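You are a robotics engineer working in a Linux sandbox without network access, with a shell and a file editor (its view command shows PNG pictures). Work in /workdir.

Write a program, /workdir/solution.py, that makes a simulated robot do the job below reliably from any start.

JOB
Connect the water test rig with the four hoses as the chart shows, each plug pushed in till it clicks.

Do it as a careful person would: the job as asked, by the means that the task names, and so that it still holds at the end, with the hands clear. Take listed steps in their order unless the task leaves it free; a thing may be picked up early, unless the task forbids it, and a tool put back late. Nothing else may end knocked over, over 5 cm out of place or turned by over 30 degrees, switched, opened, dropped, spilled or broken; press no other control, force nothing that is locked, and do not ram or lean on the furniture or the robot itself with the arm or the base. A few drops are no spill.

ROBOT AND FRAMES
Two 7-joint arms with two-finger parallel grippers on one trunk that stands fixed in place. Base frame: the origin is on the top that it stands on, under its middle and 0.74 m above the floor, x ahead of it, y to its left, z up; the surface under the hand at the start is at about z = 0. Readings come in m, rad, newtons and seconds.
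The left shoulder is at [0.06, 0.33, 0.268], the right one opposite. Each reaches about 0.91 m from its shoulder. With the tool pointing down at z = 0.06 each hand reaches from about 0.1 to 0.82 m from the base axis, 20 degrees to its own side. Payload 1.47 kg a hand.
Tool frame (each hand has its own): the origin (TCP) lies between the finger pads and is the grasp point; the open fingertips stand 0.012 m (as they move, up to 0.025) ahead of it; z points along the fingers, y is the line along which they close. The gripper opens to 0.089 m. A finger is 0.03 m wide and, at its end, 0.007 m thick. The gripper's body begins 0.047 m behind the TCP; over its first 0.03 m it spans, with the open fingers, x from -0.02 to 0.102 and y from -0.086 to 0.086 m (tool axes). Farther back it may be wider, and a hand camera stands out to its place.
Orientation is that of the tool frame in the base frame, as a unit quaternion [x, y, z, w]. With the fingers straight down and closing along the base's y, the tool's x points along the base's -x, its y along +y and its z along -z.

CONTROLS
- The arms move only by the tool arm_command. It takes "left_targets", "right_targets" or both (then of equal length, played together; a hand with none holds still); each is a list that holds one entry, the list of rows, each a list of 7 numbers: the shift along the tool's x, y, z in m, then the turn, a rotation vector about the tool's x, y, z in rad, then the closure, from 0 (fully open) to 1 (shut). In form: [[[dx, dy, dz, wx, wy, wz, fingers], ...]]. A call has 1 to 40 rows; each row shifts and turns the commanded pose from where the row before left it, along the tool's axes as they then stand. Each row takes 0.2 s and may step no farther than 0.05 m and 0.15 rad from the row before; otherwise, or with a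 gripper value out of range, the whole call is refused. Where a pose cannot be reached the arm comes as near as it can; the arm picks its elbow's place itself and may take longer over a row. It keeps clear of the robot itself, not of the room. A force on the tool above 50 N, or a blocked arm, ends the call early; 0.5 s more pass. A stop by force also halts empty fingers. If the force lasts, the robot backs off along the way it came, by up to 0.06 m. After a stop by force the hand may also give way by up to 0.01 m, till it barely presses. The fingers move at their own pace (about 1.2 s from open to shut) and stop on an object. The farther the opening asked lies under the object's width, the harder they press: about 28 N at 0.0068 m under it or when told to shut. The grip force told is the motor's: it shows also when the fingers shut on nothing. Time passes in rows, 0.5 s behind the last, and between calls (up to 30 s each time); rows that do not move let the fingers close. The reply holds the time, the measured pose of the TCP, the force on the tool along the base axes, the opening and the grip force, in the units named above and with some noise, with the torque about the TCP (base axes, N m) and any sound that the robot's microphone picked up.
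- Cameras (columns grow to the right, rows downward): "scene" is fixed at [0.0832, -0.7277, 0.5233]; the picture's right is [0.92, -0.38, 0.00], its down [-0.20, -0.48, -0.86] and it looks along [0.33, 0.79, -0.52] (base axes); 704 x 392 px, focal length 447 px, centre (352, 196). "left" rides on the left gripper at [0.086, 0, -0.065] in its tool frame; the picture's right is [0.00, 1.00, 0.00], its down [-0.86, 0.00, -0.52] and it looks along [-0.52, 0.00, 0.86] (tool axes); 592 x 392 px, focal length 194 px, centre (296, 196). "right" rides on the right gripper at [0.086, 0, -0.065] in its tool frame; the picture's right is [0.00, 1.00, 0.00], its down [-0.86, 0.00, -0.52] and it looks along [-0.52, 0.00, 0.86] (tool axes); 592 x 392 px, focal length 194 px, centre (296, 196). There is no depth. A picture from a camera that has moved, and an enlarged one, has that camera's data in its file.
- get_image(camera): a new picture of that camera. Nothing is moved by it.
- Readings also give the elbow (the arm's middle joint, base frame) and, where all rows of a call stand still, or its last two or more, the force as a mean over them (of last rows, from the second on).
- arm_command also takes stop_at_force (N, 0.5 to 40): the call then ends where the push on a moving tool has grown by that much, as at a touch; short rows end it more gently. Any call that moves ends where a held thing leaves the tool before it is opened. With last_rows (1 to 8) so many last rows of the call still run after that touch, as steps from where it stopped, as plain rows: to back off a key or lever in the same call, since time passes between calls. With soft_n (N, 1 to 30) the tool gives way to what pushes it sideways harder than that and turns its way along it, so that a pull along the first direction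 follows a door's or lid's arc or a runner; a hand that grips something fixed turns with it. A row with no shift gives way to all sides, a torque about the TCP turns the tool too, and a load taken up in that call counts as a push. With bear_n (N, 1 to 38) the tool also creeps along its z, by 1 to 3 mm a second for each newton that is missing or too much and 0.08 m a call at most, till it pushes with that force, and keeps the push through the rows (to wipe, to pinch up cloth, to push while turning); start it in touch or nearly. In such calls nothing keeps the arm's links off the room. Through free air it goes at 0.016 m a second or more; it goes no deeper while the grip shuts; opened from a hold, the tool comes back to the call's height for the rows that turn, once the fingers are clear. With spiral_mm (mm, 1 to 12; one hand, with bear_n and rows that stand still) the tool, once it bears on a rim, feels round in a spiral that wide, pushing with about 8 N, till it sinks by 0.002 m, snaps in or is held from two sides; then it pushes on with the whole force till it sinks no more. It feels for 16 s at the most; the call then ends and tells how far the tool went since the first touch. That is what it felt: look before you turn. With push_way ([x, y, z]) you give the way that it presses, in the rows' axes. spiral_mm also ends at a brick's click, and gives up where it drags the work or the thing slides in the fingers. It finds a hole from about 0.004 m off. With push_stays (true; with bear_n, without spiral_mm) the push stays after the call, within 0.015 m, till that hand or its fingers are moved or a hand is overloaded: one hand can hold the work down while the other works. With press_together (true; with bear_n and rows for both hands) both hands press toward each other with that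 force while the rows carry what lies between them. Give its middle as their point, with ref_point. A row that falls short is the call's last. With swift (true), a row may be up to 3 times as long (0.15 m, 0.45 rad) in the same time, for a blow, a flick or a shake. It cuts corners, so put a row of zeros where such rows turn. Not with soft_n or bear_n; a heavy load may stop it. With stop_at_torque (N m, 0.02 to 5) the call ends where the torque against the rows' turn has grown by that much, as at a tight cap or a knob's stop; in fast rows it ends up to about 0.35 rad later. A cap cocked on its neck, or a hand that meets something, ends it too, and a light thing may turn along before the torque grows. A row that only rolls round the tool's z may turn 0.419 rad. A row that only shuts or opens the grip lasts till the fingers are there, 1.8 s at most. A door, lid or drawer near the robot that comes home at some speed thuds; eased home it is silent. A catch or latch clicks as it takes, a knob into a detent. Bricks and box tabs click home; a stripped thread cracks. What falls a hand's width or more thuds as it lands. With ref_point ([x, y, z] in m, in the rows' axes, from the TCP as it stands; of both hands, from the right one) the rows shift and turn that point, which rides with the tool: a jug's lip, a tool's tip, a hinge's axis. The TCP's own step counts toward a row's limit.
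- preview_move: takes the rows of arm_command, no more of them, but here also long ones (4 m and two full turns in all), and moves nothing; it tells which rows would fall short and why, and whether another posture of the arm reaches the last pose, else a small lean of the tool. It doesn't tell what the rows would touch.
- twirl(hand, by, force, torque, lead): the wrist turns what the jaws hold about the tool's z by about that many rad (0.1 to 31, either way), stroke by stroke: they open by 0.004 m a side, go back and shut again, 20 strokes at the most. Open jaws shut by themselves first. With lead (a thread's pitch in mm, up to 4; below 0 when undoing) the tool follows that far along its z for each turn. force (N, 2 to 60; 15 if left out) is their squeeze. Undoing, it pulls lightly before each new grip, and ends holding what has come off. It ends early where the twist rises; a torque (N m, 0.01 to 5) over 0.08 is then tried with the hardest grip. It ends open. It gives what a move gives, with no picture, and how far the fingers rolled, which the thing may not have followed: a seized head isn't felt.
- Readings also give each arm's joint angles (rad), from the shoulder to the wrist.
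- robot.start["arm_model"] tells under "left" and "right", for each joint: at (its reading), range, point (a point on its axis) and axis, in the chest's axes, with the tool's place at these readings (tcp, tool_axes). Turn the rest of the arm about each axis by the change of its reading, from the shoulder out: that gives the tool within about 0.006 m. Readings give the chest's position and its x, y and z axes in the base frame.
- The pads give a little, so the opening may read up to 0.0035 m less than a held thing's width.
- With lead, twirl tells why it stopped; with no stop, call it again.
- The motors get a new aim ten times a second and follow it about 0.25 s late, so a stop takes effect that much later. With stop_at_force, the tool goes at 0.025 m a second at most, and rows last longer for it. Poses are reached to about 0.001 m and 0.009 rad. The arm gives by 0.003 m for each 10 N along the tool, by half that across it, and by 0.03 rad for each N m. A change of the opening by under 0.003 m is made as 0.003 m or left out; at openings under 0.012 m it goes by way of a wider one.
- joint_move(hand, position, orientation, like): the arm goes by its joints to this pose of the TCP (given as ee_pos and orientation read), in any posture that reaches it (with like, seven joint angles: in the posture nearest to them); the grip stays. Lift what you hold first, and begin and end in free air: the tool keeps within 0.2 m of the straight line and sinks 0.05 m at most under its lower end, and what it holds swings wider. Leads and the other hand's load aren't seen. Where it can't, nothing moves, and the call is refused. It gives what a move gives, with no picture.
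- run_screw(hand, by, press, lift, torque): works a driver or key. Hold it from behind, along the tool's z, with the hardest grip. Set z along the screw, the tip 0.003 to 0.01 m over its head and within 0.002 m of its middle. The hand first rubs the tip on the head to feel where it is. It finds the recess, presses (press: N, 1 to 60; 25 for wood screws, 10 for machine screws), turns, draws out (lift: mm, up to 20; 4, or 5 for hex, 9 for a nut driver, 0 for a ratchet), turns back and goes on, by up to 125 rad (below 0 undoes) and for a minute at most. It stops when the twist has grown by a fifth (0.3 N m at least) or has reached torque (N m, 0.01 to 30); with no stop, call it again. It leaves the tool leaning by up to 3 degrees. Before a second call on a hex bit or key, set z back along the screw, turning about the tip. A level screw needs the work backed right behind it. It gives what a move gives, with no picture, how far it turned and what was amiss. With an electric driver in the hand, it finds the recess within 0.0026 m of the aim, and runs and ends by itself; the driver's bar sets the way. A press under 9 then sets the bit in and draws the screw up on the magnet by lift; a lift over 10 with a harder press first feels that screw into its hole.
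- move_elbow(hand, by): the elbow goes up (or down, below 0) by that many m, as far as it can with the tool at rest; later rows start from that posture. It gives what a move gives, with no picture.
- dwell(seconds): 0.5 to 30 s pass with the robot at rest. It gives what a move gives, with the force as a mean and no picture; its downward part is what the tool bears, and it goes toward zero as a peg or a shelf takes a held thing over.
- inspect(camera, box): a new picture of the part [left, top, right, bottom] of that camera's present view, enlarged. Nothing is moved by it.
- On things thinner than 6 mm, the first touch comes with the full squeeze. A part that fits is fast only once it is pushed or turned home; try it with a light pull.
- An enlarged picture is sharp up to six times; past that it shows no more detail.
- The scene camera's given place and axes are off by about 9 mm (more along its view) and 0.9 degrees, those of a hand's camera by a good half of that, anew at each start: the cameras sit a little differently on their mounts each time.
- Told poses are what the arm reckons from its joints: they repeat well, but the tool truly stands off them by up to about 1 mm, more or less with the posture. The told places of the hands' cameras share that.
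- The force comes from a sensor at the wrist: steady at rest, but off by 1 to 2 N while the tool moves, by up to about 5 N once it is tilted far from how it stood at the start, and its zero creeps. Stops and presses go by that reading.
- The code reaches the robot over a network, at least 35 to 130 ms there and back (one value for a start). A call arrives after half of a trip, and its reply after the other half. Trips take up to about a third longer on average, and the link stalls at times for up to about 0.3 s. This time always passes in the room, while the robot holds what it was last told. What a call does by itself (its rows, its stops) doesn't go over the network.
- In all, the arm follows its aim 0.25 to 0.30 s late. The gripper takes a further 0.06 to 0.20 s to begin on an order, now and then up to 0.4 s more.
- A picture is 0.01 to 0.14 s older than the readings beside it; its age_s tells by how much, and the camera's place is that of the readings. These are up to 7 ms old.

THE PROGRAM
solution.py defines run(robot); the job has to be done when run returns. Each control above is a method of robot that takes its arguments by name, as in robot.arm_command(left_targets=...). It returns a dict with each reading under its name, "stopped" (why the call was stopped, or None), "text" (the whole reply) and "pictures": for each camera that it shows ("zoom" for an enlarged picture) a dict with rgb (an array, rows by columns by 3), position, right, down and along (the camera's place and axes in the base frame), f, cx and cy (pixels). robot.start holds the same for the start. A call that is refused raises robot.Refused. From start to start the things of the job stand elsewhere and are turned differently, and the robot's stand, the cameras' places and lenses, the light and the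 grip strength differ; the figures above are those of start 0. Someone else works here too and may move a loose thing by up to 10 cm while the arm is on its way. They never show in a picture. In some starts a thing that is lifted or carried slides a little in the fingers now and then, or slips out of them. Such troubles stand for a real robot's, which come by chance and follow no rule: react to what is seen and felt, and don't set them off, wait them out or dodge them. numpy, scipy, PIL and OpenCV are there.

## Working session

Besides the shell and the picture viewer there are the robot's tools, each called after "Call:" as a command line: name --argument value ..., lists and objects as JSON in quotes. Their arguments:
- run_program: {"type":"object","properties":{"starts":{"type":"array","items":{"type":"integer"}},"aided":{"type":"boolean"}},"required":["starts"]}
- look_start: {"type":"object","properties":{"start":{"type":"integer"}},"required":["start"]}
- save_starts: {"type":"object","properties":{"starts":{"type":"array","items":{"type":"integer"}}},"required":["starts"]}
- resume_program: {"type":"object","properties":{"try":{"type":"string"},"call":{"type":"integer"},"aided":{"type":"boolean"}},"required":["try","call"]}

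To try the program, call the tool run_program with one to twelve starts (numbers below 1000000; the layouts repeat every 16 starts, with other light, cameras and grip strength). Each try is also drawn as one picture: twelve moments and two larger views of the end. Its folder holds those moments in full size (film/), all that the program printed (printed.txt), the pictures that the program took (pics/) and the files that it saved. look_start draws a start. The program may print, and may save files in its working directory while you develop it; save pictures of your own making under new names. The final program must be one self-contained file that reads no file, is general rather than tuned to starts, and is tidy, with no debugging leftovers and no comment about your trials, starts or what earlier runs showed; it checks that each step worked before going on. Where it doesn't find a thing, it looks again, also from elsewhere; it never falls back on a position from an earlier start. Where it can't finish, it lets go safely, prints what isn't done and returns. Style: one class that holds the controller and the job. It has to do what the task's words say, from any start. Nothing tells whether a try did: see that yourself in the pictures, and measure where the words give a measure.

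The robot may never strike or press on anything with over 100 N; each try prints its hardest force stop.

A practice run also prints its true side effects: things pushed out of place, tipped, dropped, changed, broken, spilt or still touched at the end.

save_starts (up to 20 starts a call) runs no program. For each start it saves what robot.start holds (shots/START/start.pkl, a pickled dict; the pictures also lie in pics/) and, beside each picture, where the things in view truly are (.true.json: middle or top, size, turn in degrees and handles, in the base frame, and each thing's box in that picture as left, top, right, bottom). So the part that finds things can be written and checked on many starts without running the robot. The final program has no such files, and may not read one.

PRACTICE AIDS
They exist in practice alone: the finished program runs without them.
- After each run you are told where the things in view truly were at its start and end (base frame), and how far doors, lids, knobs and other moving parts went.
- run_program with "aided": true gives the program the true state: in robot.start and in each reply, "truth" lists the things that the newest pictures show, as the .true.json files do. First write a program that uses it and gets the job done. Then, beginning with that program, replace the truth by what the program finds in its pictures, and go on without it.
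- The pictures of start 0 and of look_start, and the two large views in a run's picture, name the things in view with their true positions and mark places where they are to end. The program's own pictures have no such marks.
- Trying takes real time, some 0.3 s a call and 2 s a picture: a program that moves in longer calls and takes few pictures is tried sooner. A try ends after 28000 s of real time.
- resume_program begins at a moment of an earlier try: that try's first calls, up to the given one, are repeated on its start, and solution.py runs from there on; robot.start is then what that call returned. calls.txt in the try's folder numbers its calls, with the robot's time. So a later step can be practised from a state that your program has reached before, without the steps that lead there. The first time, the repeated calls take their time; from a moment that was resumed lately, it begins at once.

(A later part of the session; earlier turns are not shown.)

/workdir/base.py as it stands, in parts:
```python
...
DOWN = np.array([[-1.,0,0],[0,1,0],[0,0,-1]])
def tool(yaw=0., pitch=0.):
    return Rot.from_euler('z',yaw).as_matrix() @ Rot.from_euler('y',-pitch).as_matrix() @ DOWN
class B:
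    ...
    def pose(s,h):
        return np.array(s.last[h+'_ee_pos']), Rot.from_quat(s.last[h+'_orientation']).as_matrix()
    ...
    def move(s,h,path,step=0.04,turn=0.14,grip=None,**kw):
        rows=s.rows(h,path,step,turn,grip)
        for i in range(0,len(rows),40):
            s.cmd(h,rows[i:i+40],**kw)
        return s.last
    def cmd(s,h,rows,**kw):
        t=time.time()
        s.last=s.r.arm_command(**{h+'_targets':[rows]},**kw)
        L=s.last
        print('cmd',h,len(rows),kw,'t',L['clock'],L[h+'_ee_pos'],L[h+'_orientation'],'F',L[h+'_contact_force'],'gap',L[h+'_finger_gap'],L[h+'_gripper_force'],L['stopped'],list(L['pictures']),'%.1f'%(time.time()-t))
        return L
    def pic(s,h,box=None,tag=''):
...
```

View /workdir/v/a.png

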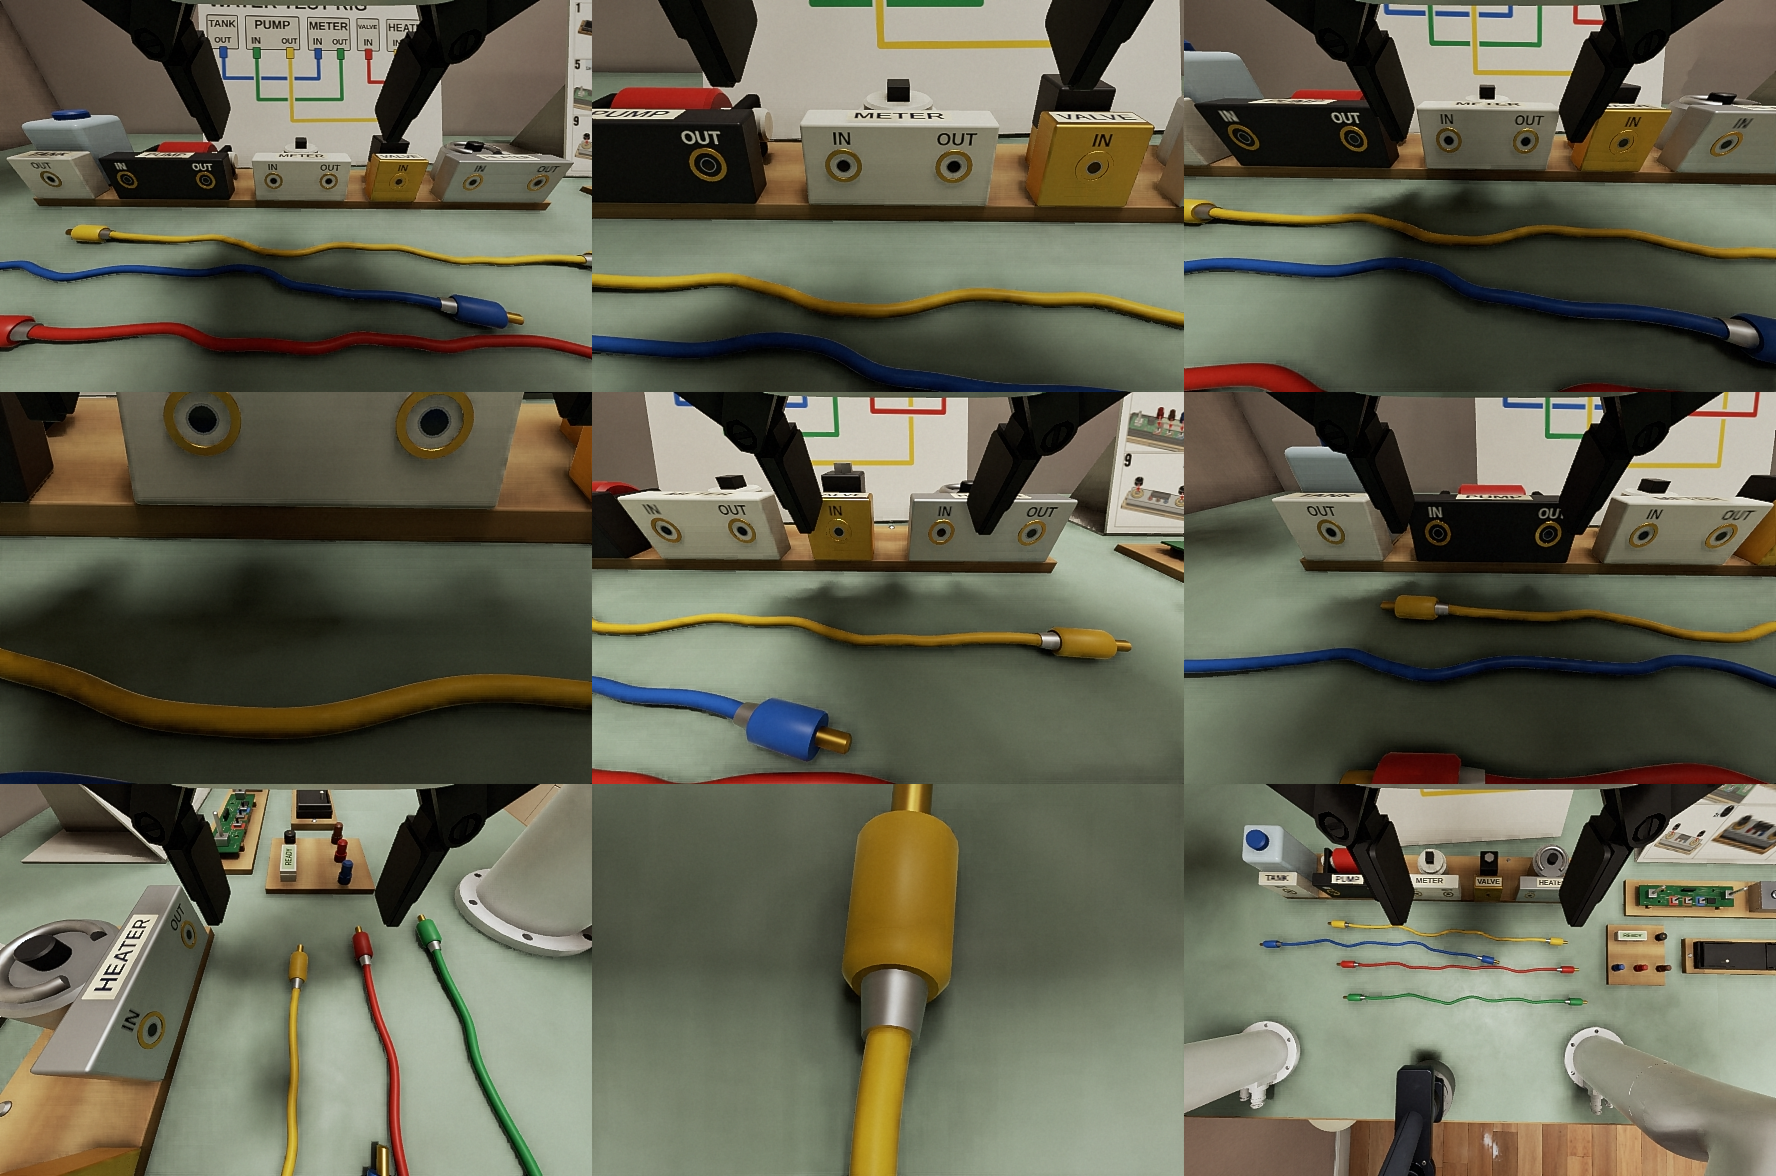

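View /workdir/runs/003_start0/film.png

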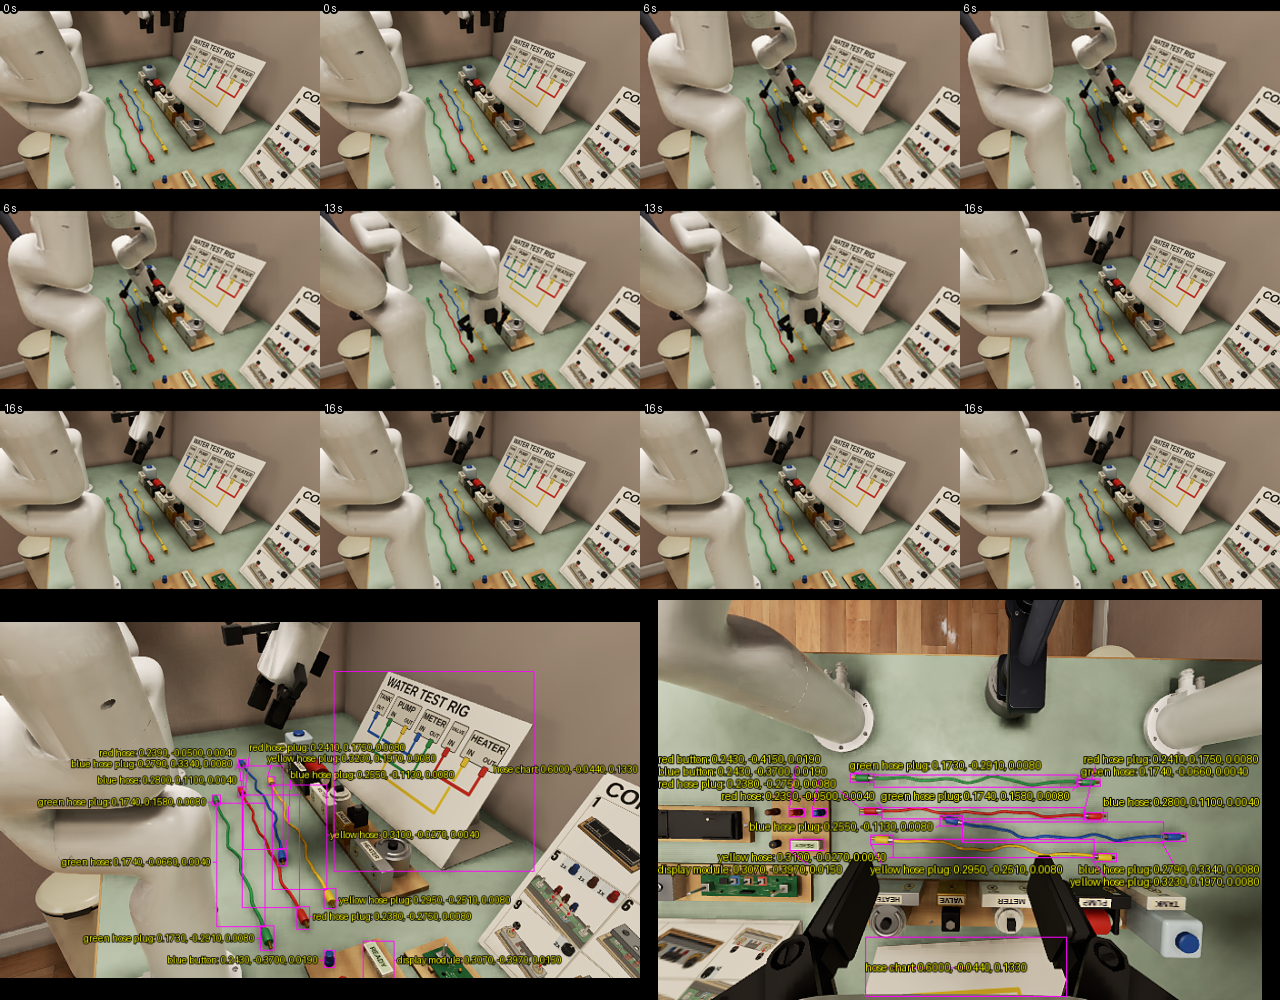

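```bash
cd /workdir && cat > kin.py <<'EOF'
import numpy as np
from scipy.spatial.transform import Rotation as Rot
class Kin:
    def __init__(s, m, chest):
        s.at=np.array(m['at']); s.lim=np.array(m['range']); s.pt=np.array(m['point'])+chest; s.ax=np.array(m['axis']); s.ax/=np.linalg.norm(s.ax,axis=1)[:,None]
        s.tcp=np.array(m['tcp'])+chest; s.R=np.array(m['tool_axes']).T
    def fk(s,q):
        R=np.eye(3); t=np.zeros(3); P=[];A=[]
        Rs=Rot.from_rotvec(s.ax*(np.array(q)-s.at)[:,None]).as_matrix()
        for i in range(7):
            P.append(R@s.pt[i]+t); A.append(R@s.ax[i])
            t=t+R@(s.pt[i]-Rs[i]@s.pt[i]); R=R@Rs[i]
        return R@s.tcp+t,R@s.R,np.array(P),np.array(A)
    def ik(s,p,S,q,j3=0.):
        q=np.array(q,float)
        for it in range(60):
            t,R,P,A=s.fk(q)
            e=np.r_[p-t,Rot.from_matrix(S@R.T).as_rotvec(),j3-q[2]]
            if np.abs(e).max()<1e-4: return q
            J=np.vstack([np.cross(A,t-P).T,A.T,np.eye(7)[2]])
            d=np.linalg.solve(J.T@J+1e-5*np.eye(7),J.T@e)
            q+=d*min(1,0.3/np.abs(d).max())
        return None
EOF
python3 -c "
from kin import *; from base import *
np.set_printoptions(precision=3,suppress=True,linewidth=150)
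for i in range(16):
    d=pickle.load(open(f'shots/{i}/start.pkl','rb'))
    print(i,d['left_joint angles'],d['left_elbow'],d['right_joint angles'],d['right_elbow'])
d=pickle.load(open(f'shots/0/start.pkl','rb'))
k=Kin(d['arm_model']['left'],np.array(d['chest position']))
print(k.fk([1.22, -0.937, -0.768, 2.285, -0.597, 1.613, -2.484])[0])
print(k.fk([0]*7))
for p,y in [([.37,.27,.054],0),([.32,.37,.054],0),([.37,-.09,.054],0),([.2,.2,.025],1.57),([.25,.38,.025],1.57),([.35,.2,.3],0)]:
  for j3 in [-.8,-.4,0,.4]:
    q=k.ik(np.array(p),tool(y),k.at,j3); print(p,j3,q,k.fk(q)[2][3] if q is not None else None)
"

```

```text
0 [1.445, -0.686, -0.84, 2.164, -0.496, 1.489, -2.363] [0.0788, 0.492, 0.5169] [0.955, -0.335, -0.286, 1.908, -0.093, 1.555, -2.457] [0.044, -0.3781, 0.561]
1 [1.093, -0.538, -0.438, 2.185, -0.22, 1.454, -2.403] [0.0301, 0.4367, 0.5441] [0.953, -0.351, -0.291, 2.032, -0.096, 1.449, -2.45] [0.0412, -0.3819, 0.5598]
2 [1.054, -0.583, -0.4, 2.079, -0.213, 1.611, -2.429] [0.018, 0.4451, 0.539] [1.693, -0.602, -0.988, 1.862, -0.492, 1.634, -2.375] [0.1208, -0.4663, 0.526]
3 [0.86, -0.284, -0.202, 2.143, -0.058, 1.278, -2.456] [0.0469, 0.362, 0.5641] [1.499, -0.885, -0.764, 2.087, -0.574, 1.744, -2.297] [0.082, -0.535, 0.483]
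4 [1.302, -0.449, -0.96, 2.096, -0.374, 1.332, -2.658] [0.075, 0.4382, 0.545] [1.388, -0.567, -0.845, 2.206, -0.424, 1.358, -2.416] [0.075, -0.4631, 0.5341]
5 [1.143, -0.304, -0.632, 2.087, -0.185, 1.304, -2.559] [0.0691, 0.386, 0.5601] [0.979, -0.358, -0.323, 2.149, -0.113, 1.335, -2.44] [0.043, -0.3862, 0.56]
6 [1.07, -0.44, -0.398, 2.075, -0.166, 1.478, -2.419] [0.0391, 0.4111, 0.554] [1.41, -0.546, -0.822, 2.096, -0.394, 1.447, -2.423] [0.0789, -0.456, 0.537]
7 [1.274, -0.438, -0.757, 2.168, -0.305, 1.312, -2.496] [0.0681, 0.4259, 0.5501] [1.105, -0.543, -0.435, 2.112, -0.218, 1.531, -2.405] [0.0299, -0.4391, 0.5431]
8 [-0.824, -0.321, 0.276, 2.119, 0.087, 1.335, 2.559] [0.04, 0.2872, 0.562] [0.48, 0.124, 0.206, 1.567, -0.026, 1.454, -2.454] [0.1328, -0.2799, 0.5519]
9 [1.21, -0.627, -0.518, 2.201, -0.295, 1.506, -2.346] [0.037, 0.4652, 0.532] [0.974, -0.349, -0.305, 1.998, -0.103, 1.477, -2.447] [0.0429, -0.3828, 0.5598]
10 [0.686, -0.276, -0.255, 2.142, -0.072, 1.271, -2.681] [0.0438, 0.36, 0.5639] [1.094, -0.429, -0.424, 2.155, -0.176, 1.386, -2.405] [0.0431, -0.41, 0.5542]
11 [0.853, -0.367, -0.223, 2.161, -0.082, 1.34, -2.478] [0.0311, 0.3808, 0.56] [1.038, -0.735, -0.393, 2.142, -0.26, 1.691, -2.433] [-0.0038, -0.478, 0.5182]
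12 [0.956, -0.204, -0.457, 2.08, -0.094, 1.246, -2.604] [0.0709, 0.354, 0.5649] [1.061, -0.59, -0.408, 2.126, -0.223, 1.566, -2.426] [0.018, -0.4469, 0.5379]
13 [1.056, -0.424, -0.377, 1.967, -0.154, 1.573, -2.433] [0.039, 0.406, 0.555] [1.403, -0.571, -0.831, 2.15, -0.417, 1.41, -2.414] [0.077, -0.4631, 0.5341]
14 [0.834, -0.246, -0.162, 2.124, -0.04, 1.26, -2.452] [0.0519, 0.3511, 0.5651] [1.068, -0.532, -0.412, 2.135, -0.204, 1.504, -2.419] [0.0272, -0.4339, 0.5451]
15 [0.75, -0.213, -0.068, 2.065, -0.014, 1.288, -2.454] [0.0548, 0.3401, 0.565] [1.131, -0.527, -0.44, 2.023, -0.215, 1.602, -2.403] [0.0352, -0.436, 0.5449]
[0.376 0.32  0.307]
(array([-0.041,  0.33 ,  1.15 ]), array([[-1., -0., -0.],
       [ 0., -1., -0.],
       [-0., -0.,  1.]]), array([[ 0.06 ,  0.33 ,  0.268],
       [ 0.06 ,  0.33 ,  0.268],
       [ 0.06 ,  0.33 ,  0.561],
       [ 0.113,  0.33 ,  0.561],
       [ 0.035,  0.33 ,  0.904],
       [ 0.035,  0.33 ,  0.904],
       [-0.041,  0.33 ,  1.001]]), array([[ 0.,  0., -1.],
       [ 0.,  1.,  0.],
       [ 0., -0., -1.],
       [ 0.,  1.,  0.],
       [ 0.,  0., -1.],
       [ 0.,  1., -0.],
       [ 0.,  0., -1.]]))
[0.37, 0.27, 0.054] -0.8 [ 0.934 -0.201 -0.8    2.787 -0.295  0.515 -2.739] [0.077 0.371 0.562]
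[0.37, 0.27, 0.054] -0.4 [ 0.565 -0.158 -0.4    2.793 -0.129  0.498 -2.858] [0.072 0.346 0.565]
[0.37, 0.27, 0.054] 0 [ 0.191 -0.147  0.     2.794 -0.     0.494 -2.951] [0.069 0.328 0.566]
[0.37, 0.27, 0.054] 0.4 [-0.184 -0.158  0.4    2.793  0.129  0.498 -3.043] [0.065 0.31  0.565]
[0.32, 0.37, 0.054] -0.8 [ 0.5   -0.436 -0.8    2.943 -0.575  0.591 -2.898] [-0.001  0.406  0.549]
[0.32, 0.37, 0.054] -0.4 [ 0.172 -0.359 -0.4    2.964 -0.275  0.527 -3.107] [0.007 0.36  0.559]
[0.32, 0.37, 0.054] 0 [-0.153 -0.339  0.     2.97  -0.     0.51  -3.295] [0.013 0.323 0.562]
[0.32, 0.37, 0.054] 0.4 [-0.479 -0.359  0.4    2.964  0.275  0.527 -3.483] [0.018 0.285 0.559]
[0.37, -0.09, 0.054] -0.8 [ 1.678  0.583 -0.8    1.999  0.582  0.802 -2.602] [0.077 0.135 0.493]
[0.37, -0.09, 0.054] -0.4 [ 1.316  0.453 -0.4    2.022  0.263  0.715 -2.389] [0.123 0.169 0.51 ]
[0.37, -0.09, 0.054] 0 [ 0.935  0.419  0.     2.028 -0.     0.695 -2.207] [0.159 0.195 0.514]
[0.37, -0.09, 0.054] 0.4 [ 0.553  0.453  0.4    2.022 -0.263  0.715 -2.024] [0.195 0.222 0.51 ]
[0.2, 0.2, 0.025] -0.8 [ 1.186 -0.604 -0.8    3.177 -0.839  0.579 -0.339] [0.044 0.47  0.53 ]
[0.2, 0.2, 0.025] -0.4 [ 0.942 -0.539 -0.4    3.211 -0.452  0.476 -0.571] [0.012 0.43  0.544]
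[0.2, 0.2, 0.025] 0 [ 0.748 -0.529 -0.     3.225 -0.     0.445 -0.824] [-0.015  0.4    0.548]
[0.2, 0.2, 0.025] 0.4 [ 0.554 -0.539  0.4    3.211  0.452  0.476 -1.077] [-0.043  0.37   0.544]
[0.25, 0.38, 0.025] -0.8 [ 0.202 -0.569 -0.8    3.159 -0.82   0.557 -1.346] [-0.057  0.392  0.535]
[0.25, 0.38, 0.025] -0.4 [-0.051 -0.505 -0.4    3.192 -0.44   0.458 -1.578] [-0.04   0.345  0.548]
[0.25, 0.38, 0.025] 0 [-0.258 -0.493 -0.     3.206 -0.     0.429 -1.829] [-0.029  0.306  0.551]
[0.25, 0.38, 0.025] 0.4 [-0.465 -0.505  0.4    3.192  0.44   0.458 -2.081] [-0.02   0.267  0.548]
[0.35, 0.2, 0.3] -0.8 [ 1.659 -0.965 -0.8    2.289 -0.632  1.628 -2.054] [0.117 0.546 0.465]
[0.35, 0.2, 0.3] -0.4 [ 0.946 -0.612 -0.4    2.335 -0.23   1.386 -2.485] [0.001 0.446 0.536]
[0.35, 0.2, 0.3] 0 [ 0.421 -0.554 -0.     2.342 -0.     1.354 -2.721] [-0.04   0.375  0.545]
[0.35, 0.2, 0.3] 0.4 [-0.105 -0.612  0.4    2.335  0.23   1.386 -2.956] [-0.066  0.296  0.536]
```

```bash
cd /workdir && sed -i "s/L\['stopped'\],list(L\['pictures'\]),'%.1f'%(time.time()-t))/L['stopped'],'J',L[h+'_joint angles'],'E',L[h+'_elbow'])/" base.py && cat base.py > solution.py; cat >> solution.py <<'EOF'
def run(robot):
    b=B(robot)
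    def guarded(h,p,R):
        print('to',p)
        rows=b.rows(h,[(p,R)],step=0.03)
        for i in range(0,len(rows),2):
            b.cmd(h,rows[i:i+2])
            if b.last['left_elbow'][1]>0.46:
                b.last=robot.move_elbow(hand='left',by=0.1); print('ELBOW',b.last['left_joint angles'],b.last['left_elbow'], b.last['text'].split('\n')[-1])
    guarded('left',[0.33,0.1,0.1],tool())
    guarded('left',[0.33,0.23,0.07],tool())
    b.cmd('left',[[0,0,0,0,0,0,0]]*10)
    for i in range(3):
        guarded('left',[0.36,0.23,0.06],tool())
        guarded('left',[0.33,0.23,0.07],tool())
    guarded('left',[0.28,0.25,0.1],tool(1.57))
    guarded('left',[0.25,0.2,0.04],tool(1.57))
    guarded('left',[0.28,0.12,0.12],tool(0))
    guarded('right',[0.26,-0.1,0.12],tool(0))
    guarded('left',[0.28,0.08,0.12],tool(0))
    b.pic('right')
    b.cmd('left',[[0,0,0,0,0,0,0.75]])
    b.pic('right')
    b.cmd('right',[[0,0,0,0,0,0,0.75]])
    b.pic('left')
    print(robot.preview_move(left_targets=[[[0.2,0.2,0,0,0,0,0]]])['text'])
    print(robot.preview_move(left_targets=[[[0.02,0.0,0,0,0,0,0]]]))
EOF
```

```text
(no output)
```

Call:
run_program --starts '[3]' --aided true

```text
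start 3: the program ran to its end; ended at 42 s after 42 calls; force stops 0; side effects: none; picture: runs/004_start3/film.png
truly, at the start (base frame, m): blue hose middle [0.255, -0.098, 0.004]; blue hose plug middle [0.268, 0.126, 0.008], turned -180.0 degrees; blue hose plug middle [0.242, -0.322, 0.008], turned 2.0 degrees; green hose middle [0.263, 0.065, 0.006]; green hose plug middle [0.286, 0.287, 0.007], turned 171.0 degrees; green hose plug middle [0.278, -0.158, 0.008], turned -149.0 degrees; yellow hose middle [0.336, -0.025, 0.004]; yellow hose plug middle [0.348, 0.199, 0.008], turned 179.0 degrees; yellow hose plug middle [0.323, -0.249, 0.008], turned 1.0 degrees; red hose middle [0.194, -0.009, 0.004]; red hose plug middle [0.171, 0.215, 0.008], turned 1.0 degrees; red hose plug middle [0.214, -0.232, 0.008], turned 7.0 degrees; hose chart middle [0.603, -0.075, 0.133], turned -94.0 degrees; display module middle [0.307, -0.447, 0.015], turned -90.0 degrees; blue button middle [0.243, -0.42, 0.019], turned -90.0 degrees; red button middle [0.243, -0.465, 0.019], turned -90.0 degrees
truly, at the end (base frame, m): blue hose middle [0.255, -0.098, 0.004]; blue hose plug middle [0.268, 0.126, 0.008], turned -180.0 degrees; blue hose plug middle [0.242, -0.322, 0.008], turned 2.0 degrees; green hose middle [0.263, 0.065, 0.006]; green hose plug middle [0.286, 0.287, 0.007], turned 171.0 degrees; green hose plug middle [0.278, -0.158, 0.008], turned -149.0 degrees; yellow hose middle [0.336, -0.025, 0.004]; yellow hose plug middle [0.348, 0.199, 0.008], turned 179.0 degrees; yellow hose plug middle [0.323, -0.249, 0.008], turned 1.0 degrees; red hose middle [0.194, -0.009, 0.004]; red hose plug middle [0.171, 0.215, 0.008], turned 1.0 degrees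; red hose plug middle [0.214, -0.232, 0.008], turned 7.0 degrees; blue button middle [0.243, -0.42, 0.019], turned -90.0 degrees; hose chart middle [0.603, -0.075, 0.133], turned -94.0 degrees; display module middle [0.307, -0.447, 0.015], turned -90.0 degrees; panel key rack middle [0.271, -0.465, 0.004], turned -90.0 degrees
ruth': [{'name': 'blue hose', 'centre': [0.255, -0.098, 0.004], 'corners': [[0.267, 0.105, 0.008], [0.243, -0.301, 0.008], [0.243, -0.301, 0.008], [0.267, 0.105, 0.008]], 'top_z': 0.008}, {'name': 'blue hose plug', 'centre': [0.268, 0.126, 0.008], 'size': [0.015, 0.015, 0.045], 'yaw': -180.0, 'tilt': 90, 'foot_top_z': [0.0, 0.015]}, {'name': 'blue hose plug', 'centre': [0.242, -0.322, 0.008], 'size': [0.015, 0.015, 0.045], 'yaw': 2.0, 'tilt': 90, 'foot_top_z': [0.0, 0.015]}, {'name': 'green hose', 'centre': [0.263, 0.065, 0.006], 'corners': [[0.282, 0.266, 0.007], [0.282, 0.266, 0.007], [0.273, -0.137, 0.009], [0.273, -0.137, 0.009]], 'top_z': 0.009}, {'name': 'green hose plug', 'centre': [0.286, 0.287, 0.007], 'size': [0.015, 0.015, 0.045], 'yaw': 171.0, 'tilt': 90, 'foot_top_z': [-0.001, 0.016]}, {'name': 'green hose plug', 'centre': [0.278, -0.158, 0.008], 'size': [0.015, 0.015, 0.045], 'yaw': -149.0, 'tilt': 87, 'foot_top_z': [-0.002, 0.018]}, {'name': 'yellow hose', 'centre': [0.336, -0.025, 0.004], 'corners': [[0.347, 0.178, 0.008], [0.324, -0.228, 0.008], [0.324, -0.228, 0.008], [0.347, 0.178, 0.008]], 'top_z': 0.008}, {'name': 'yellow hose plug', 'centre': [0.348, 0.199, 0.008], 'size': [0.015, 0.015, 0.045], 'yaw': 179.0, 'tilt': 90, 'foot_top_z': [0.0, 0.015]}, {'name': 'yellow hose plug', 'centre': [0.323, -0.249, 0.008], 'size': [0.015, 0.015, 0.045], 'yaw': 1.0, 'tilt': 90, 'foot_top_z': [0.0, 0.015]}, {'name': 'red hose', 'centre': [0.194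, -0.009, 0.004], 'corners': [[0.173, 0.193, 0.008], [0.173, 0.193, 0.008], [0.213, -0.211, 0.008], [0.213, -0.211, 0.008]], 'top_z': 0.008}, {'name': 'red hose plug', 'centre': [0.171, 0.215, 0.008], 'size': [0.015, 0.015, 0.045], 'yaw': 1.0, 'tilt': 90, 'foot_top_z': [0.0, 0.015]}, {'name': 'red hose plug', 'centre': [0.214, -0.232, 0.008], 'size': [0.015, 0.015, 0.045], 'yaw': 7.0, 'tilt': 90, 'foot_top_z': [0.0, 0.015]}, {'name': 'blue button', 'centre': [0.243, -0.42, 0.019], 'size': [0.015, 0.015, 0.022], 'yaw': -90.0, 'tilt': 0, 'foot_top_z': [0.008, 0.03]}, {'name': 'hose chart', 'centre': [0.603, -0.075, 0.133], 'size': [0.42, 0.193, 0.265], 'yaw': -94.0, 'tilt': 0, 'foot_top_z': [0.0, 0.265]}, {'name': 'display module', 'centre': [0.307, -0.447, 0.015], 'size': [0.056, 0.018, 0.013], 'yaw': -90.0, 'tilt': 0, 'foot_top_z': [0.008, 0.021]}, {'name': 'panel key rack', 'centre': [0.271, -0.465, 0.004], 'size': [0.116, 0.124, 0.008], 'yaw': -90.0, 'tilt': 0, 'foot_top_z': [0.0, 0.008]}], 'pictures': {}}
```

```bash
cd /workdir && sed -e 's/F \[.*None//' -e 's/{} t//' runs/004_start3/printed.txt | cut -c1-420 | head -70; cat > sheet.py <<'EOF'
import pickle,numpy as np,cv2,sys
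L=pickle.load(open(sys.argv[1]+'/log.pkl','rb'))
idx=[int(a) for a in sys.argv[2:]] or range(min(9,len(L)))
ims=[np.ascontiguousarray(L[i]['rgb'][::-1,::-1] if L[i]['hand']!='scene' else cv2.resize(L[i]['rgb'],(592,392))) for i in idx]
ims=[cv2.resize(m,(592,392)) if m.shape[:2]!=(392,592) else m for m in ims]
for m,i in zip(ims,idx): cv2.putText(m,str(i),(5,20),0,.7,(255,0,255),2)
n=min(3,len(ims))
while len(ims)%n: ims.append(ims[0]*0)
cv2.imwrite('v/a.png',np.vstack([np.hstack(ims[i:i+n]) for i in range(0,len(ims),n)])[...,::-1])
EOF
python3 sheet.py runs/004_start3
```

```text
to [0.33, 0.1, 0.1]
cmd left 2  1.0 [0.3646, 0.0969, 0.2371] [-0.001, 1.0, 0.0, -0.001]  J [0.86, -0.298, -0.19, 2.314, -0.061, 1.122, -2.435] E [0.0442, 0.364, 0.563]
cmd left 2  2.0 [0.3509, 0.098, 0.1822] [-0.001, 1.0, 0.0, 0.0]  J [0.862, -0.276, -0.182, 2.459, -0.059, 0.955, -2.417] E [0.0478, 0.3591, 0.5641]
cmd left 2  3.1 [0.3364, 0.0996, 0.1273] [-0.001, 1.0, 0.0, -0.001]  J [0.867, -0.215, -0.173, 2.581, -0.052, 0.775, -2.405] E [0.059, 0.3451, 0.565]
cmd left 1  3.9 [0.3294, 0.1002, 0.1002] [-0.001, 1.0, 0.0, -0.001]  J [0.871, -0.168, -0.169, 2.63, -0.044, 0.679, -2.4] E [0.068, 0.3341, 0.566]
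to [0.33, 0.23, 0.07]
cmd left 2  4.9 [0.3295, 0.1526, 0.0878] [-0.001, 1.0, -0.001, 0.0]  J [0.803, -0.244, -0.234, 2.747, -0.093, 0.634, -2.491] E [0.0539, 0.3539, 0.5651]
cmd left 2  6.0 [0.3301, 0.2042, 0.0763] [-0.001, 1.0, -0.002, 0.0]  J [0.716, -0.304, -0.312, 2.838, -0.159, 0.599, -2.59] E [0.0401, 0.3681, 0.5631]
cmd left 1  6.8 [0.3301, 0.2303, 0.07] [-0.001, 1.0, -0.001, -0.001]  J [0.667, -0.321, -0.356, 2.873, -0.197, 0.581, -2.646] E [0.035, 0.3728, 0.5621]
cmd left 10  9.4 [0.3302, 0.23, 0.07] [-0.001, 1.0, 0.0, 0.0]  J [0.667, -0.321, -0.354, 2.873, -0.199, 0.581, -2.642] E [0.035, 0.3719, 0.5621]
to [0.36, 0.23, 0.06]
cmd left 2  10.4 [0.3601, 0.2298, 0.0602] [0.003, 1.0, 0.0, -0.001]  J [0.696, -0.18, -0.401, 2.786, -0.138, 0.527, -2.728] E [0.07, 0.3489, 0.5649]
to [0.33, 0.23, 0.07]
cmd left 2  11.4 [0.3297, 0.2301, 0.07] [0.0, 1.0, 0.0, 0.001]  J [0.665, -0.325, -0.354, 2.876, -0.204, 0.579, -2.641] E [0.0339, 0.373, 0.561]
to [0.36, 0.23, 0.06]
cmd left 2  12.5 [0.3604, 0.2297, 0.0599] [-0.001, 1.0, 0.0, -0.001]  J [0.698, -0.178, -0.401, 2.786, -0.138, 0.525, -2.719] E [0.0701, 0.348, 0.5652]
to [0.33, 0.23, 0.07]
cmd left 2  13.5 [0.3299, 0.2308, 0.07] [0.0, 1.0, 0.0, 0.003]  J [0.665, -0.328, -0.356, 2.88, -0.209, 0.576, -2.641] E [0.034, 0.374, 0.5611]
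to [0.36, 0.23, 0.06]
cmd left 2  14.6 [0.3599, 0.2297, 0.0603] [-0.001, 1.0, 0.0, 0.0]  J [0.698, -0.18, -0.401, 2.787, -0.141, 0.525, -2.716] E [0.0688, 0.3488, 0.5652]
to [0.33, 0.23, 0.07]
cmd left 2  15.7 [0.33, 0.2304, 0.0698] [0.0, 1.0, 0.0, 0.0]  J [0.668, -0.323, -0.358, 2.875, -0.206, 0.579, -2.642] E [0.0349, 0.3729, 0.562]
to [0.28, 0.25, 0.1]
cmd left 2  16.8 [0.3217, 0.2339, 0.0743] [-0.131, 0.991, 0.0, 0.0]  J [0.613, -0.374, -0.302, 2.901, -0.192, 0.607, -2.391] E [0.0202, 0.3771, 0.5589]
cmd left 2  17.8 [0.313, 0.2371, 0.0795] [-0.258, 0.966, 0.0, 0.001]  J [0.559, -0.431, -0.243, 2.927, -0.169, 0.639, -2.147] E [0.002, 0.381, 0.5559]
cmd left 2  18.8 [0.3045, 0.2397, 0.0848] [-0.381, 0.925, -0.001, 0.001]  J [0.506, -0.487, -0.183, 2.951, -0.14, 0.672, -1.908] E [-0.0149, 0.3831, 0.5511]
cmd left 2  19.8 [0.2969, 0.243, 0.0906] [-0.499, 0.866, 0.001, -0.001]  J [0.456, -0.541, -0.126, 2.969, -0.101, 0.716, -1.674] E [-0.0329, 0.3829, 0.546]
cmd left 2  20.9 [0.2882, 0.2464, 0.0949] [-0.607, 0.795, 0.001, 0.0]  J [0.407, -0.606, -0.07, 2.991, -0.059, 0.756, -1.443] E [-0.052, 0.382, 0.5391]
cmd left 2  21.9 [0.2803, 0.2493, 0.0996] [-0.706, 0.708, 0.001, 0.0]  J [0.361, -0.667, -0.012, 3.012, -0.01, 0.799, -1.215] E [-0.0711, 0.3802, 0.5308]
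to [0.25, 0.2, 0.04]
cmd left 2  22.9 [0.26, 0.2173, 0.0602] [-0.705, 0.709, 0.003, 0.0]  J [0.464, -0.525, 0.072, 3.072, 0.059, 0.599, -1.1] E [-0.0319, 0.3721, 0.5482]
cmd left 1  23.8 [0.2497, 0.2007, 0.0405] [-0.705, 0.709, 0.002, 0.0]  J [0.52, -0.417, 0.115, 3.084, 0.098, 0.478, -1.038] E [-0.005, 0.3601, 0.5569]
to [0.28, 0.12, 0.12]
cmd left 2  24.8 [0.2548, 0.1868, 0.0542] [-0.609, 0.793, 0.001, 0.001]  J [0.579, -0.435, 0.075, 3.04, 0.058, 0.538, -1.234] E [-0.0061, 0.368, 0.556]
cmd left 2  25.8 [0.2601, 0.1732, 0.0673] [-0.502, 0.865, -0.001, 0.002]  J [0.639, -0.44, 0.035, 2.991, 0.021, 0.586, -1.438] E [-0.003, 0.3751, 0.556]
cmd left 2  26.9 [0.2654, 0.1601, 0.08] [-0.382, 0.924, -0.001, 0.002]  J [0.7, -0.438, -0.009, 2.943, -0.01, 0.634, -1.656] E [0.0019, 0.3799, 0.556]
cmd left 2  27.9 [0.2703, 0.147, 0.0929] [-0.258, 0.966, -0.001, 0.001]  J [0.761, -0.429, -0.051, 2.887, -0.035, 0.682, -1.876] E [0.0081, 0.3828, 0.556]
cmd left 2  28.9 [0.2758, 0.1334, 0.1066] [-0.132, 0.991, -0.001, 0.002]  J [0.82, -0.419, -0.087, 2.831, -0.056, 0.726, -2.096] E [0.015, 0.3849, 0.5569]
cmd left 2  30.0 [0.2802, 0.1199, 0.1195] [-0.001, 1.0, -0.001, 0.002]  J [0.88, -0.405, -0.124, 2.773, -0.072, 0.768, -2.323] E [0.0219, 0.3859, 0.5579]
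to [0.26, -0.1, 0.12]
cmd right 2  31.0 [0.3592, -0.2332, 0.316] [0.001, 1.0, 0.0, 0.001]  J [1.484, -0.911, -0.749, 2.26, -0.571, 1.627, -2.211] E [0.0767, -0.5399, 0.478]
cmd right 2  32.0 [0.3371, -0.2031, 0.2728] [0.001, 1.0, 0.0, 0.001]  J [1.501, -0.92, -0.754, 2.409, -0.578, 1.506, -2.115] E [0.0811, -0.5421, 0.4759]
cmd right 2  33.1 [0.3149, -0.1739, 0.2289] [0.001, 1.0, 0.0, 0.001]  J [1.522, -0.885, -0.77, 2.538, -0.583, 1.363, -2.033] E [0.0862, -0.534, 0.4831]
cmd right 2  34.1 [0.2926, -0.1448, 0.1858] [0.001, 1.0, 0.0, 0.001]  J [1.583, -0.824, -0.81, 2.641, -0.604, 1.21, -1.937] E [0.1, -0.5202, 0.494]
cmd right 2  35.1 [0.2707, -0.1152, 0.1416] [0.0, 1.0, -0.001, 0.0]  J [1.662, -0.691, -0.86, 2.714, -0.606, 1.014, -1.859] E [0.114, -0.486, 0.5158]
cmd right 1  35.9 [0.2604, -0.1005, 0.1202] [0.001, 1.0, 0.0, 0.001]  J [1.714, -0.604, -0.894, 2.738, -0.599, 0.906, -1.824] E [0.1199, -0.4621, 0.528]
to [0.28, 0.08, 0.12]
cmd left 2  37.1 [0.2802, 0.0798, 0.1209] [-0.002, 1.0, 0.0, 0.002]  J [0.925, -0.295, -0.077, 2.681, -0.037, 0.752, -2.26] E [0.042, 0.3602, 0.5641]
pic 0 right None  (392, 592, 3) 194.2 296.0 196.0 0.7
cmd left 1  39.0 [0.2803, 0.0802, 0.1207] [-0.002, 1.0, 0.0, -0.002]  J [0.925, -0.291, -0.08, 2.676, -0.03, 0.759, -2.267] E [0.0431, 0.36, 0.564]
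pic 1 right None  (392, 592, 3) 194.2 296.0 196.0 0.6
cmd right 1  41.0 [0.2601, -0.1004, 0.1203] [0.001, 1.0, 0.002, 0.001]  J [1.712, -0.607, -0.892, 2.74, -0.6, 0.904, -1.824] E [0.1198, -0.4631, 0.5271]
pic 2 left None  (392, 592, 3) 194.2 296.0 196.0 0.7
left hand would fall short: row 1 (row 1: the arm would meet the robot's body; short by 0.072 m and 0.0 rad; no clear posture reaches the last pose from here)
{'stopped': None, 'text': 'every row is in reach', 'every row is in reach': '', 'truth': [{'name': 'blue hose', 'centre': [0.255, -0.098, 0.004], 'corners': [[0.267, 0.105, 0.008], [0.243, -0.301, 0.008], [0.243, -0.301, 0.008], [0.267, 0.105, 0.008]], 'top_z': 0.008}, {'name': 'blue hose plug', 'centre': [0.268, 0.126, 0.008], 'size': [0.015, 0.015, 0.045], 'yaw': -180.0, 'tilt': 90, 'foot_top_z': [0.0, 0.015]}, {'n
```

View /workdir/v/a.png

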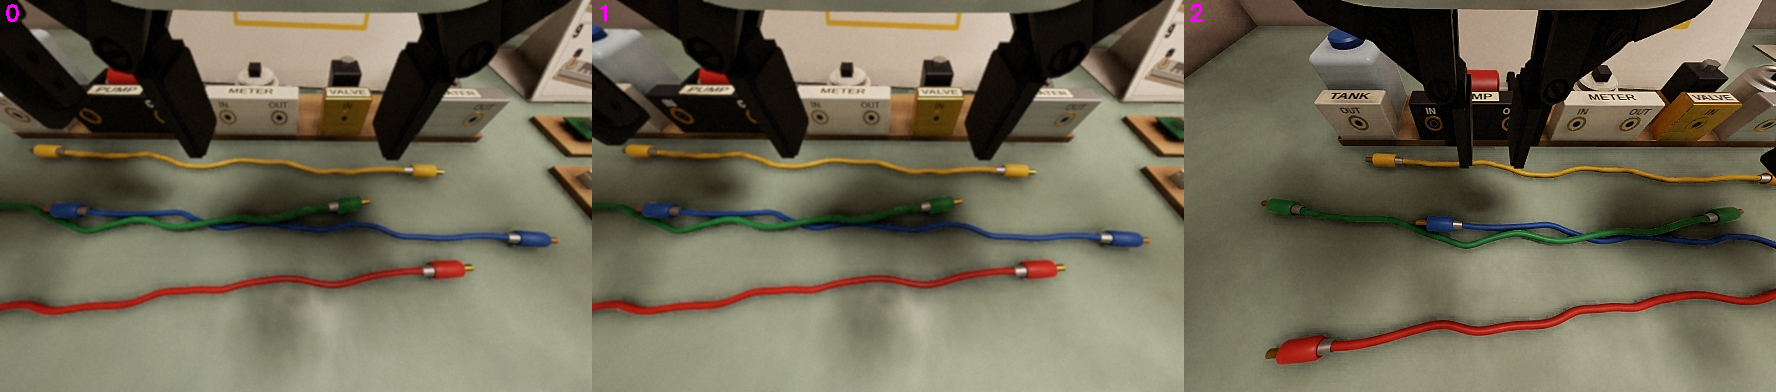

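```bash
cd /workdir && cat >> base.py <<'EOF'
def cam(p): return np.array(p['position']), np.array([p['right'],p['down'],p['along']]).T
def proj(p,X):
    c,R=cam(p); v=(np.array(X)-c)@R
    return np.stack([p['cx']+p['f']*v[...,0]/v[...,2],p['cy']+p['f']*v[...,1]/v[...,2]],-1)
def ray(p,u,v):
    c,R=cam(p); d=R@np.array([(u-p['cx'])/p['f'],(v-p['cy'])/p['f'],1]); return c,d/np.linalg.norm(d)
def tri(rs):
    A=sum(np.eye(3)-np.outer(d,d) for c,d in rs); b=sum((np.eye(3)-np.outer(d,d))@c for c,d in rs)
    return np.linalg.solve(A,b)
def zbox(uv,z):
    w,h=592/z,392/z
    l=np.clip(uv[0]-w/2,0,592-w); t=np.clip(uv[1]-h/2,0,392-h)
    return [round(l),round(t),round(l+w),round(t+h)]
EOF
python3 -c "
from base import *
np.set_printoptions(precision=4,suppress=True,linewidth=150)
L=pickle.load(open('runs/003_start0/log.pkl','rb'))
r=lambda i,u,v: ray(L[i],591.5-u,391.5-v)
P0=[(51,178),(127,180),(206,180),(274,181),(329,181),(399,181),(476,182),(540,183)]
O=[(5,1328-1184,531-392),(5,1437-1184,533-392),(5,1549-1184,534-392),(2,263,141),(2,342,141),(4,838-592,531-392),(4,944-592,532-392),(4,1031-592,533-392)]
for a,b in zip(P0,O): print(tri([r(0,*a),r(*b)]))
"

```

```text
[0.3908 0.273  0.0424]
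[0.3853 0.1834 0.0428]
[0.3837 0.096  0.0431]
[0.3806 0.0226 0.0437]
[ 0.385  -0.0379  0.042 ]
[ 0.3823 -0.1132  0.0435]
[ 0.3796 -0.1941  0.0435]
[ 0.375  -0.2566  0.0445]
```

```bash
cd /workdir && cat >> base.py <<'EOF'
import cv2
from scipy import ndimage
def tool3(yaw=0.,pitch=0.,roll=0.):
    return Rot.from_euler('ZXY',[yaw,roll,-pitch]).as_matrix()@DOWN
def rectify(p,origin,a,b,na,nb):
    X=origin+np.arange(na)[None,:,None]*a+np.arange(nb)[:,None,None]*b
    uv=(proj(p,X)-0.5).astype(np.float32)
    H,W=p['rgb'].shape[:2]
    ok=(uv[...,0]>=0)&(uv[...,0]<=W-1)&(uv[...,1]>=0)&(uv[...,1]<=H-1)&((X-p['position'])@p['along']>0)
    return cv2.remap(p['rgb'].astype(np.float32),uv[...,0],uv[...,1],cv2.INTER_LINEAR),ok
def roundness(img,rad):
    n=int(rad); yy,xx=np.mgrid[-n:n+1,-n:n+1]; r=np.hypot(xx,yy)
    img=np.log(img+12); img=np.dstack([img.mean(2),2*(img[...,0]-img[...,2])]).astype(np.float32)
    disc=(r<=rad).astype(np.float32); N=disc.sum()
    m=cv2.filter2D(img,-1,disc/N); tot=(cv2.filter2D(img*img,-1,disc/N)-m*m).sum(2)
    bet=0
    idx=np.floor(r/rad*12)
    for k in range(12):
        K=(idx==k).astype(np.float32)
        if K.sum(): bet=bet+K.sum()/N*((cv2.filter2D(img,-1,K/K.sum())-m)**2).sum(2)
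    return bet/(tot+0.004)
EOF
cat base.py > solution.py; cat >> solution.py <<'EOF'
def run(robot):
    b=B(robot)
    def park(h):
        s=1 if h=='left' else -1
        R=tool(s*0.9,-0.5)
        b.last=robot.joint_move(hand=h,position=[0.30,s*0.33,0.26],orientation=list(Rot.from_matrix(R).as_quat()),like=[0,-0.3,0,2.2,0,1.0,-2.2])
        print(b.last[h+'_joint angles'],b.last[h+'_elbow'],b.last['clock'],b.last['stopped'])
    for h,s in (('left',1),('right',-1)):
        p,R=b.pose(h)
        park(h)
        b.pic(h,tag='park')
    b.move('right',[([0.27,-0.15,0.2],tool(-0.4,0)),([0.26,0.0,0.19],tool(0,0.4)),([0.26,0.0,0.19],tool(0,0.4))])
    b.pic('right',tag='A')
    for i in range(3): b.pic('right',zbox((99+197*i,196),3),tag='A')
    b.move('right',[([0.26,0.03,0.12],tool(0,0.55)),([0.26,0.03,0.12],tool(0,0.55))])
    b.pic('right',tag='B')
    for i in range(3): b.pic('right',zbox((99+197*i,196),3),tag='B')
    b.pic('scene')
    b.pic('left')
EOF
```

```text
(no output)
```

Call:
run_program --starts '[8,15]' --aided true

```text
start 8: the program ran to its end; ended at 15 s after 16 calls; force stops 0; side effects: none; picture: runs/005_start8/film.png
truly, at the start (base frame, m): blue hose middle [0.215, 0.009, 0.004]; blue hose plug middle [0.221, 0.233, 0.008], turned -176.0 degrees; blue hose plug middle [0.21, -0.216, 0.008], turned 4.0 degrees; green hose middle [0.157, -0.012, 0.005]; green hose plug middle [0.266, 0.18, 0.013], turned 152.0 degrees; green hose plug middle [0.097, -0.226, 0.007], turned 172.0 degrees; yellow hose middle [0.273, 0.165, 0.004]; yellow hose plug middle [0.261, 0.389, 0.008], turned -175.0 degrees; yellow hose plug middle [0.285, -0.06, 0.008], turned 13.0 degrees; red hose middle [0.156, 0.171, 0.004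]; red hose plug middle [0.208, 0.389, 0.008], turned -25.0 degrees; red hose plug middle [0.103, -0.047, 0.008], turned -9.0 degrees; hose chart middle [0.539, 0.081, 0.133], turned -90.0 degrees
truly, at the end (base frame, m): blue hose middle [0.215, 0.009, 0.004]; blue hose plug middle [0.221, 0.233, 0.008], turned -176.0 degrees; green hose middle [0.157, -0.012, 0.005]; green hose plug middle [0.266, 0.18, 0.013], turned 152.0 degrees; yellow hose middle [0.273, 0.165, 0.004]; yellow hose plug middle [0.261, 0.389, 0.008], turned -175.0 degrees; yellow hose plug middle [0.285, -0.06, 0.008], turned 13.0 degrees; red hose middle [0.156, 0.171, 0.004]; red hose plug middle [0.208, 0.389, 0.008], turned -25.0 degrees; hose chart middle [0.539, 0.081, 0.133], turned -90.0 degrees; panel key rack middle [0.221, -0.315, 0.004], turned -90.0 degrees
[0.169, -0.531, -0.386, 2.414, 0.152, 1.597, -2.395] [-0.0421, 0.3671, 0.5451] 6.4 None
pic 0 left None park (392, 592, 3) 194.2 296.0 196.0 1.0
[0.152, -0.532, -0.37, 2.417, 0.155, 1.595, -2.403] [-0.043, -0.3648, 0.5449] 8.5 None
pic 1 right None park (392, 592, 3) 194.2 296.0 196.0 0.8
cmd right 12 {} t 11.8 [0.2587, 0.0004, 0.1895] [0.0, 0.981, -0.001, 0.195] F [0.5, -0.3, -0.7] gap 0.089 0.1 None J [0.469, -0.44, 0.702, 2.574, -0.115, 0.75, -1.918] E [-0.0342, -0.3399, 0.5497]
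pic 2 right None A (392, 592, 3) 194.2 296.0 196.0 0.8
pic 3 right [0, 131, 198, 261] A (392, 592, 3) 580.6 885.0 196.0 0.6
pic 4 right [197, 131, 395, 261] A (392, 592, 3) 580.6 296.0 196.0 0.5
pic 5 right [394, 131, 592, 261] A (392, 592, 3) 580.6 -293.0 196.0 0.4
cmd right 3 {} t 13.7 [0.2608, 0.0299, 0.1203] [-0.001, 0.961, 0.001, 0.276] F [-0.4, 0.0, -0.6] gap 0.089 0.1 None J [0.031, -0.244, 1.215, 2.578, -0.602, 0.546, -1.384] E [0.006, -0.2818, 0.5569]
pic 6 right None B (392, 592, 3) 194.2 296.0 196.0 0.7
pic 7 right [0, 131, 198, 261] B (392, 592, 3) 580.6 885.0 196.0 0.4
pic 8 right [197, 131, 395, 261] B (392, 592, 3) 580.6 296.0 196.0 0.4
pic 9 right [394, 131, 592, 261] B (392, 592, 3) 580.6 -293.0 196.0 0.4
pic 10 scene None  (392, 704, 3) 373.4 352.0 196.0 0.5
pic 11 left None  (392, 592, 3) 194.2 296.0 196.0 0.4

start 15: the program ran to its end; ended at 8 s after 16 calls; force stops 0; side effects: none; picture: runs/005_start15/film.png
truly, at the start (base frame, m): blue hose middle [0.286, -0.008, 0.004]; blue hose plug middle [0.277, 0.216, 0.008], turned -175.0 degrees; blue hose plug middle [0.296, -0.233, 0.008], turned 7.0 degrees; green hose middle [0.2, -0.143, 0.004]; green hose plug middle [0.159, 0.077, 0.008], turned -168.0 degrees; green hose plug middle [0.24, -0.364, 0.008], turned -171.0 degrees; yellow hose middle [0.33, 0.057, 0.004]; yellow hose plug middle [0.319, 0.281, 0.008], turned -175.0 degrees; yellow hose plug middle [0.341, -0.167, 0.008], turned 7.0 degrees; red hose middle [0.205, -0.014, 0.004]; red hose plug middle [0.167, 0.207, 0.008], turned 0.0 degrees; red hose plug middle [0.243, -0.236, 0.008], turned 14.0 degrees; hose chart middle [0.6, 0.027, 0.133], turned -88.0 degrees
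truly, at the end (base frame, m): blue hose middle [0.286, -0.008, 0.004]; blue hose plug middle [0.277, 0.216, 0.008], turned -175.0 degrees; blue hose plug middle [0.296, -0.233, 0.008], turned 7.0 degrees; green hose middle [0.2, -0.143, 0.004]; green hose plug middle [0.159, 0.077, 0.008], turned -168.0 degrees; green hose plug middle [0.24, -0.364, 0.008], turned -171.0 degrees; yellow hose middle [0.33, 0.057, 0.004]; yellow hose plug middle [0.319, 0.281, 0.008], turned -175.0 degrees; yellow hose plug middle [0.341, -0.167, 0.008], turned 7.0 degrees; red hose middle [0.205, -0.014, 0.004]; red hose plug middle [0.167, 0.207, 0.008], turned 0.0 degrees; red hose plug middle [0.243, -0.236, 0.008], turned 14.0 degrees; hose chart middle [0.6, 0.027, 0.133], turned -88.0 degrees
[0.356, -0.583, -0.532, 2.421, 0.086, 1.581, -2.311] [-0.0471, 0.398, 0.5369] 1.5 None
pic 0 left None park (392, 592, 3) 194.2 296.0 196.0 0.7
[0.162, -0.536, -0.379, 2.419, 0.152, 1.595, -2.398] [-0.0431, -0.3671, 0.5449] 3.5 None
pic 1 right None park (392, 592, 3) 194.2 296.0 196.0 0.5
cmd right 12 {} t 6.6 [0.2605, 0.0004, 0.1894] [0.001, 0.98, 0.0, 0.198] F [-0.4, 0.2, -0.6] gap 0.0887 0.0 None J [0.483, -0.435, 0.686, 2.576, -0.134, 0.745, -1.902] E [-0.0319, -0.3408, 0.551]
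pic 2 right None A (392, 592, 3) 194.2 296.0 196.0 0.7
pic 3 right [0, 131, 198, 261] A (392, 592, 3) 580.6 885.0 196.0 0.4
pic 4 right [197, 131, 395, 261] A (392, 592, 3) 580.6 296.0 196.0 0.4
pic 5 right [394, 131, 592, 261] A (392, 592, 3) 580.6 -293.0 196.0 0.4
cmd right 3 {} t 8.0 [0.2596, 0.0297, 0.12] [0.001, 0.963, -0.001, 0.271] F [0.0, 0.4, -0.3] gap 0.0887 0.0 None J [0.059, -0.225, 1.187, 2.573, -0.614, 0.562, -1.375] E [0.011, -0.2841, 0.5582]
pic 6 right None B (392, 592, 3) 194.2 296.0 196.0 0.8
pic 7 right [0, 131, 198, 261] B (392, 592, 3) 580.6 885.0 196.0 0.4
pic 8 right [197, 131, 395, 261] B (392, 592, 3) 580.6 296.0 196.0 0.4
pic 9 right [394, 131, 592, 261] B (392, 592, 3) 580.6 -293.0 196.0 0.4
pic 10 scene None  (392, 704, 3) 485.1 352.0 196.0 0.5
pic 11 left None  (392, 592, 3) 194.2 296.0 196.0 0.4
```

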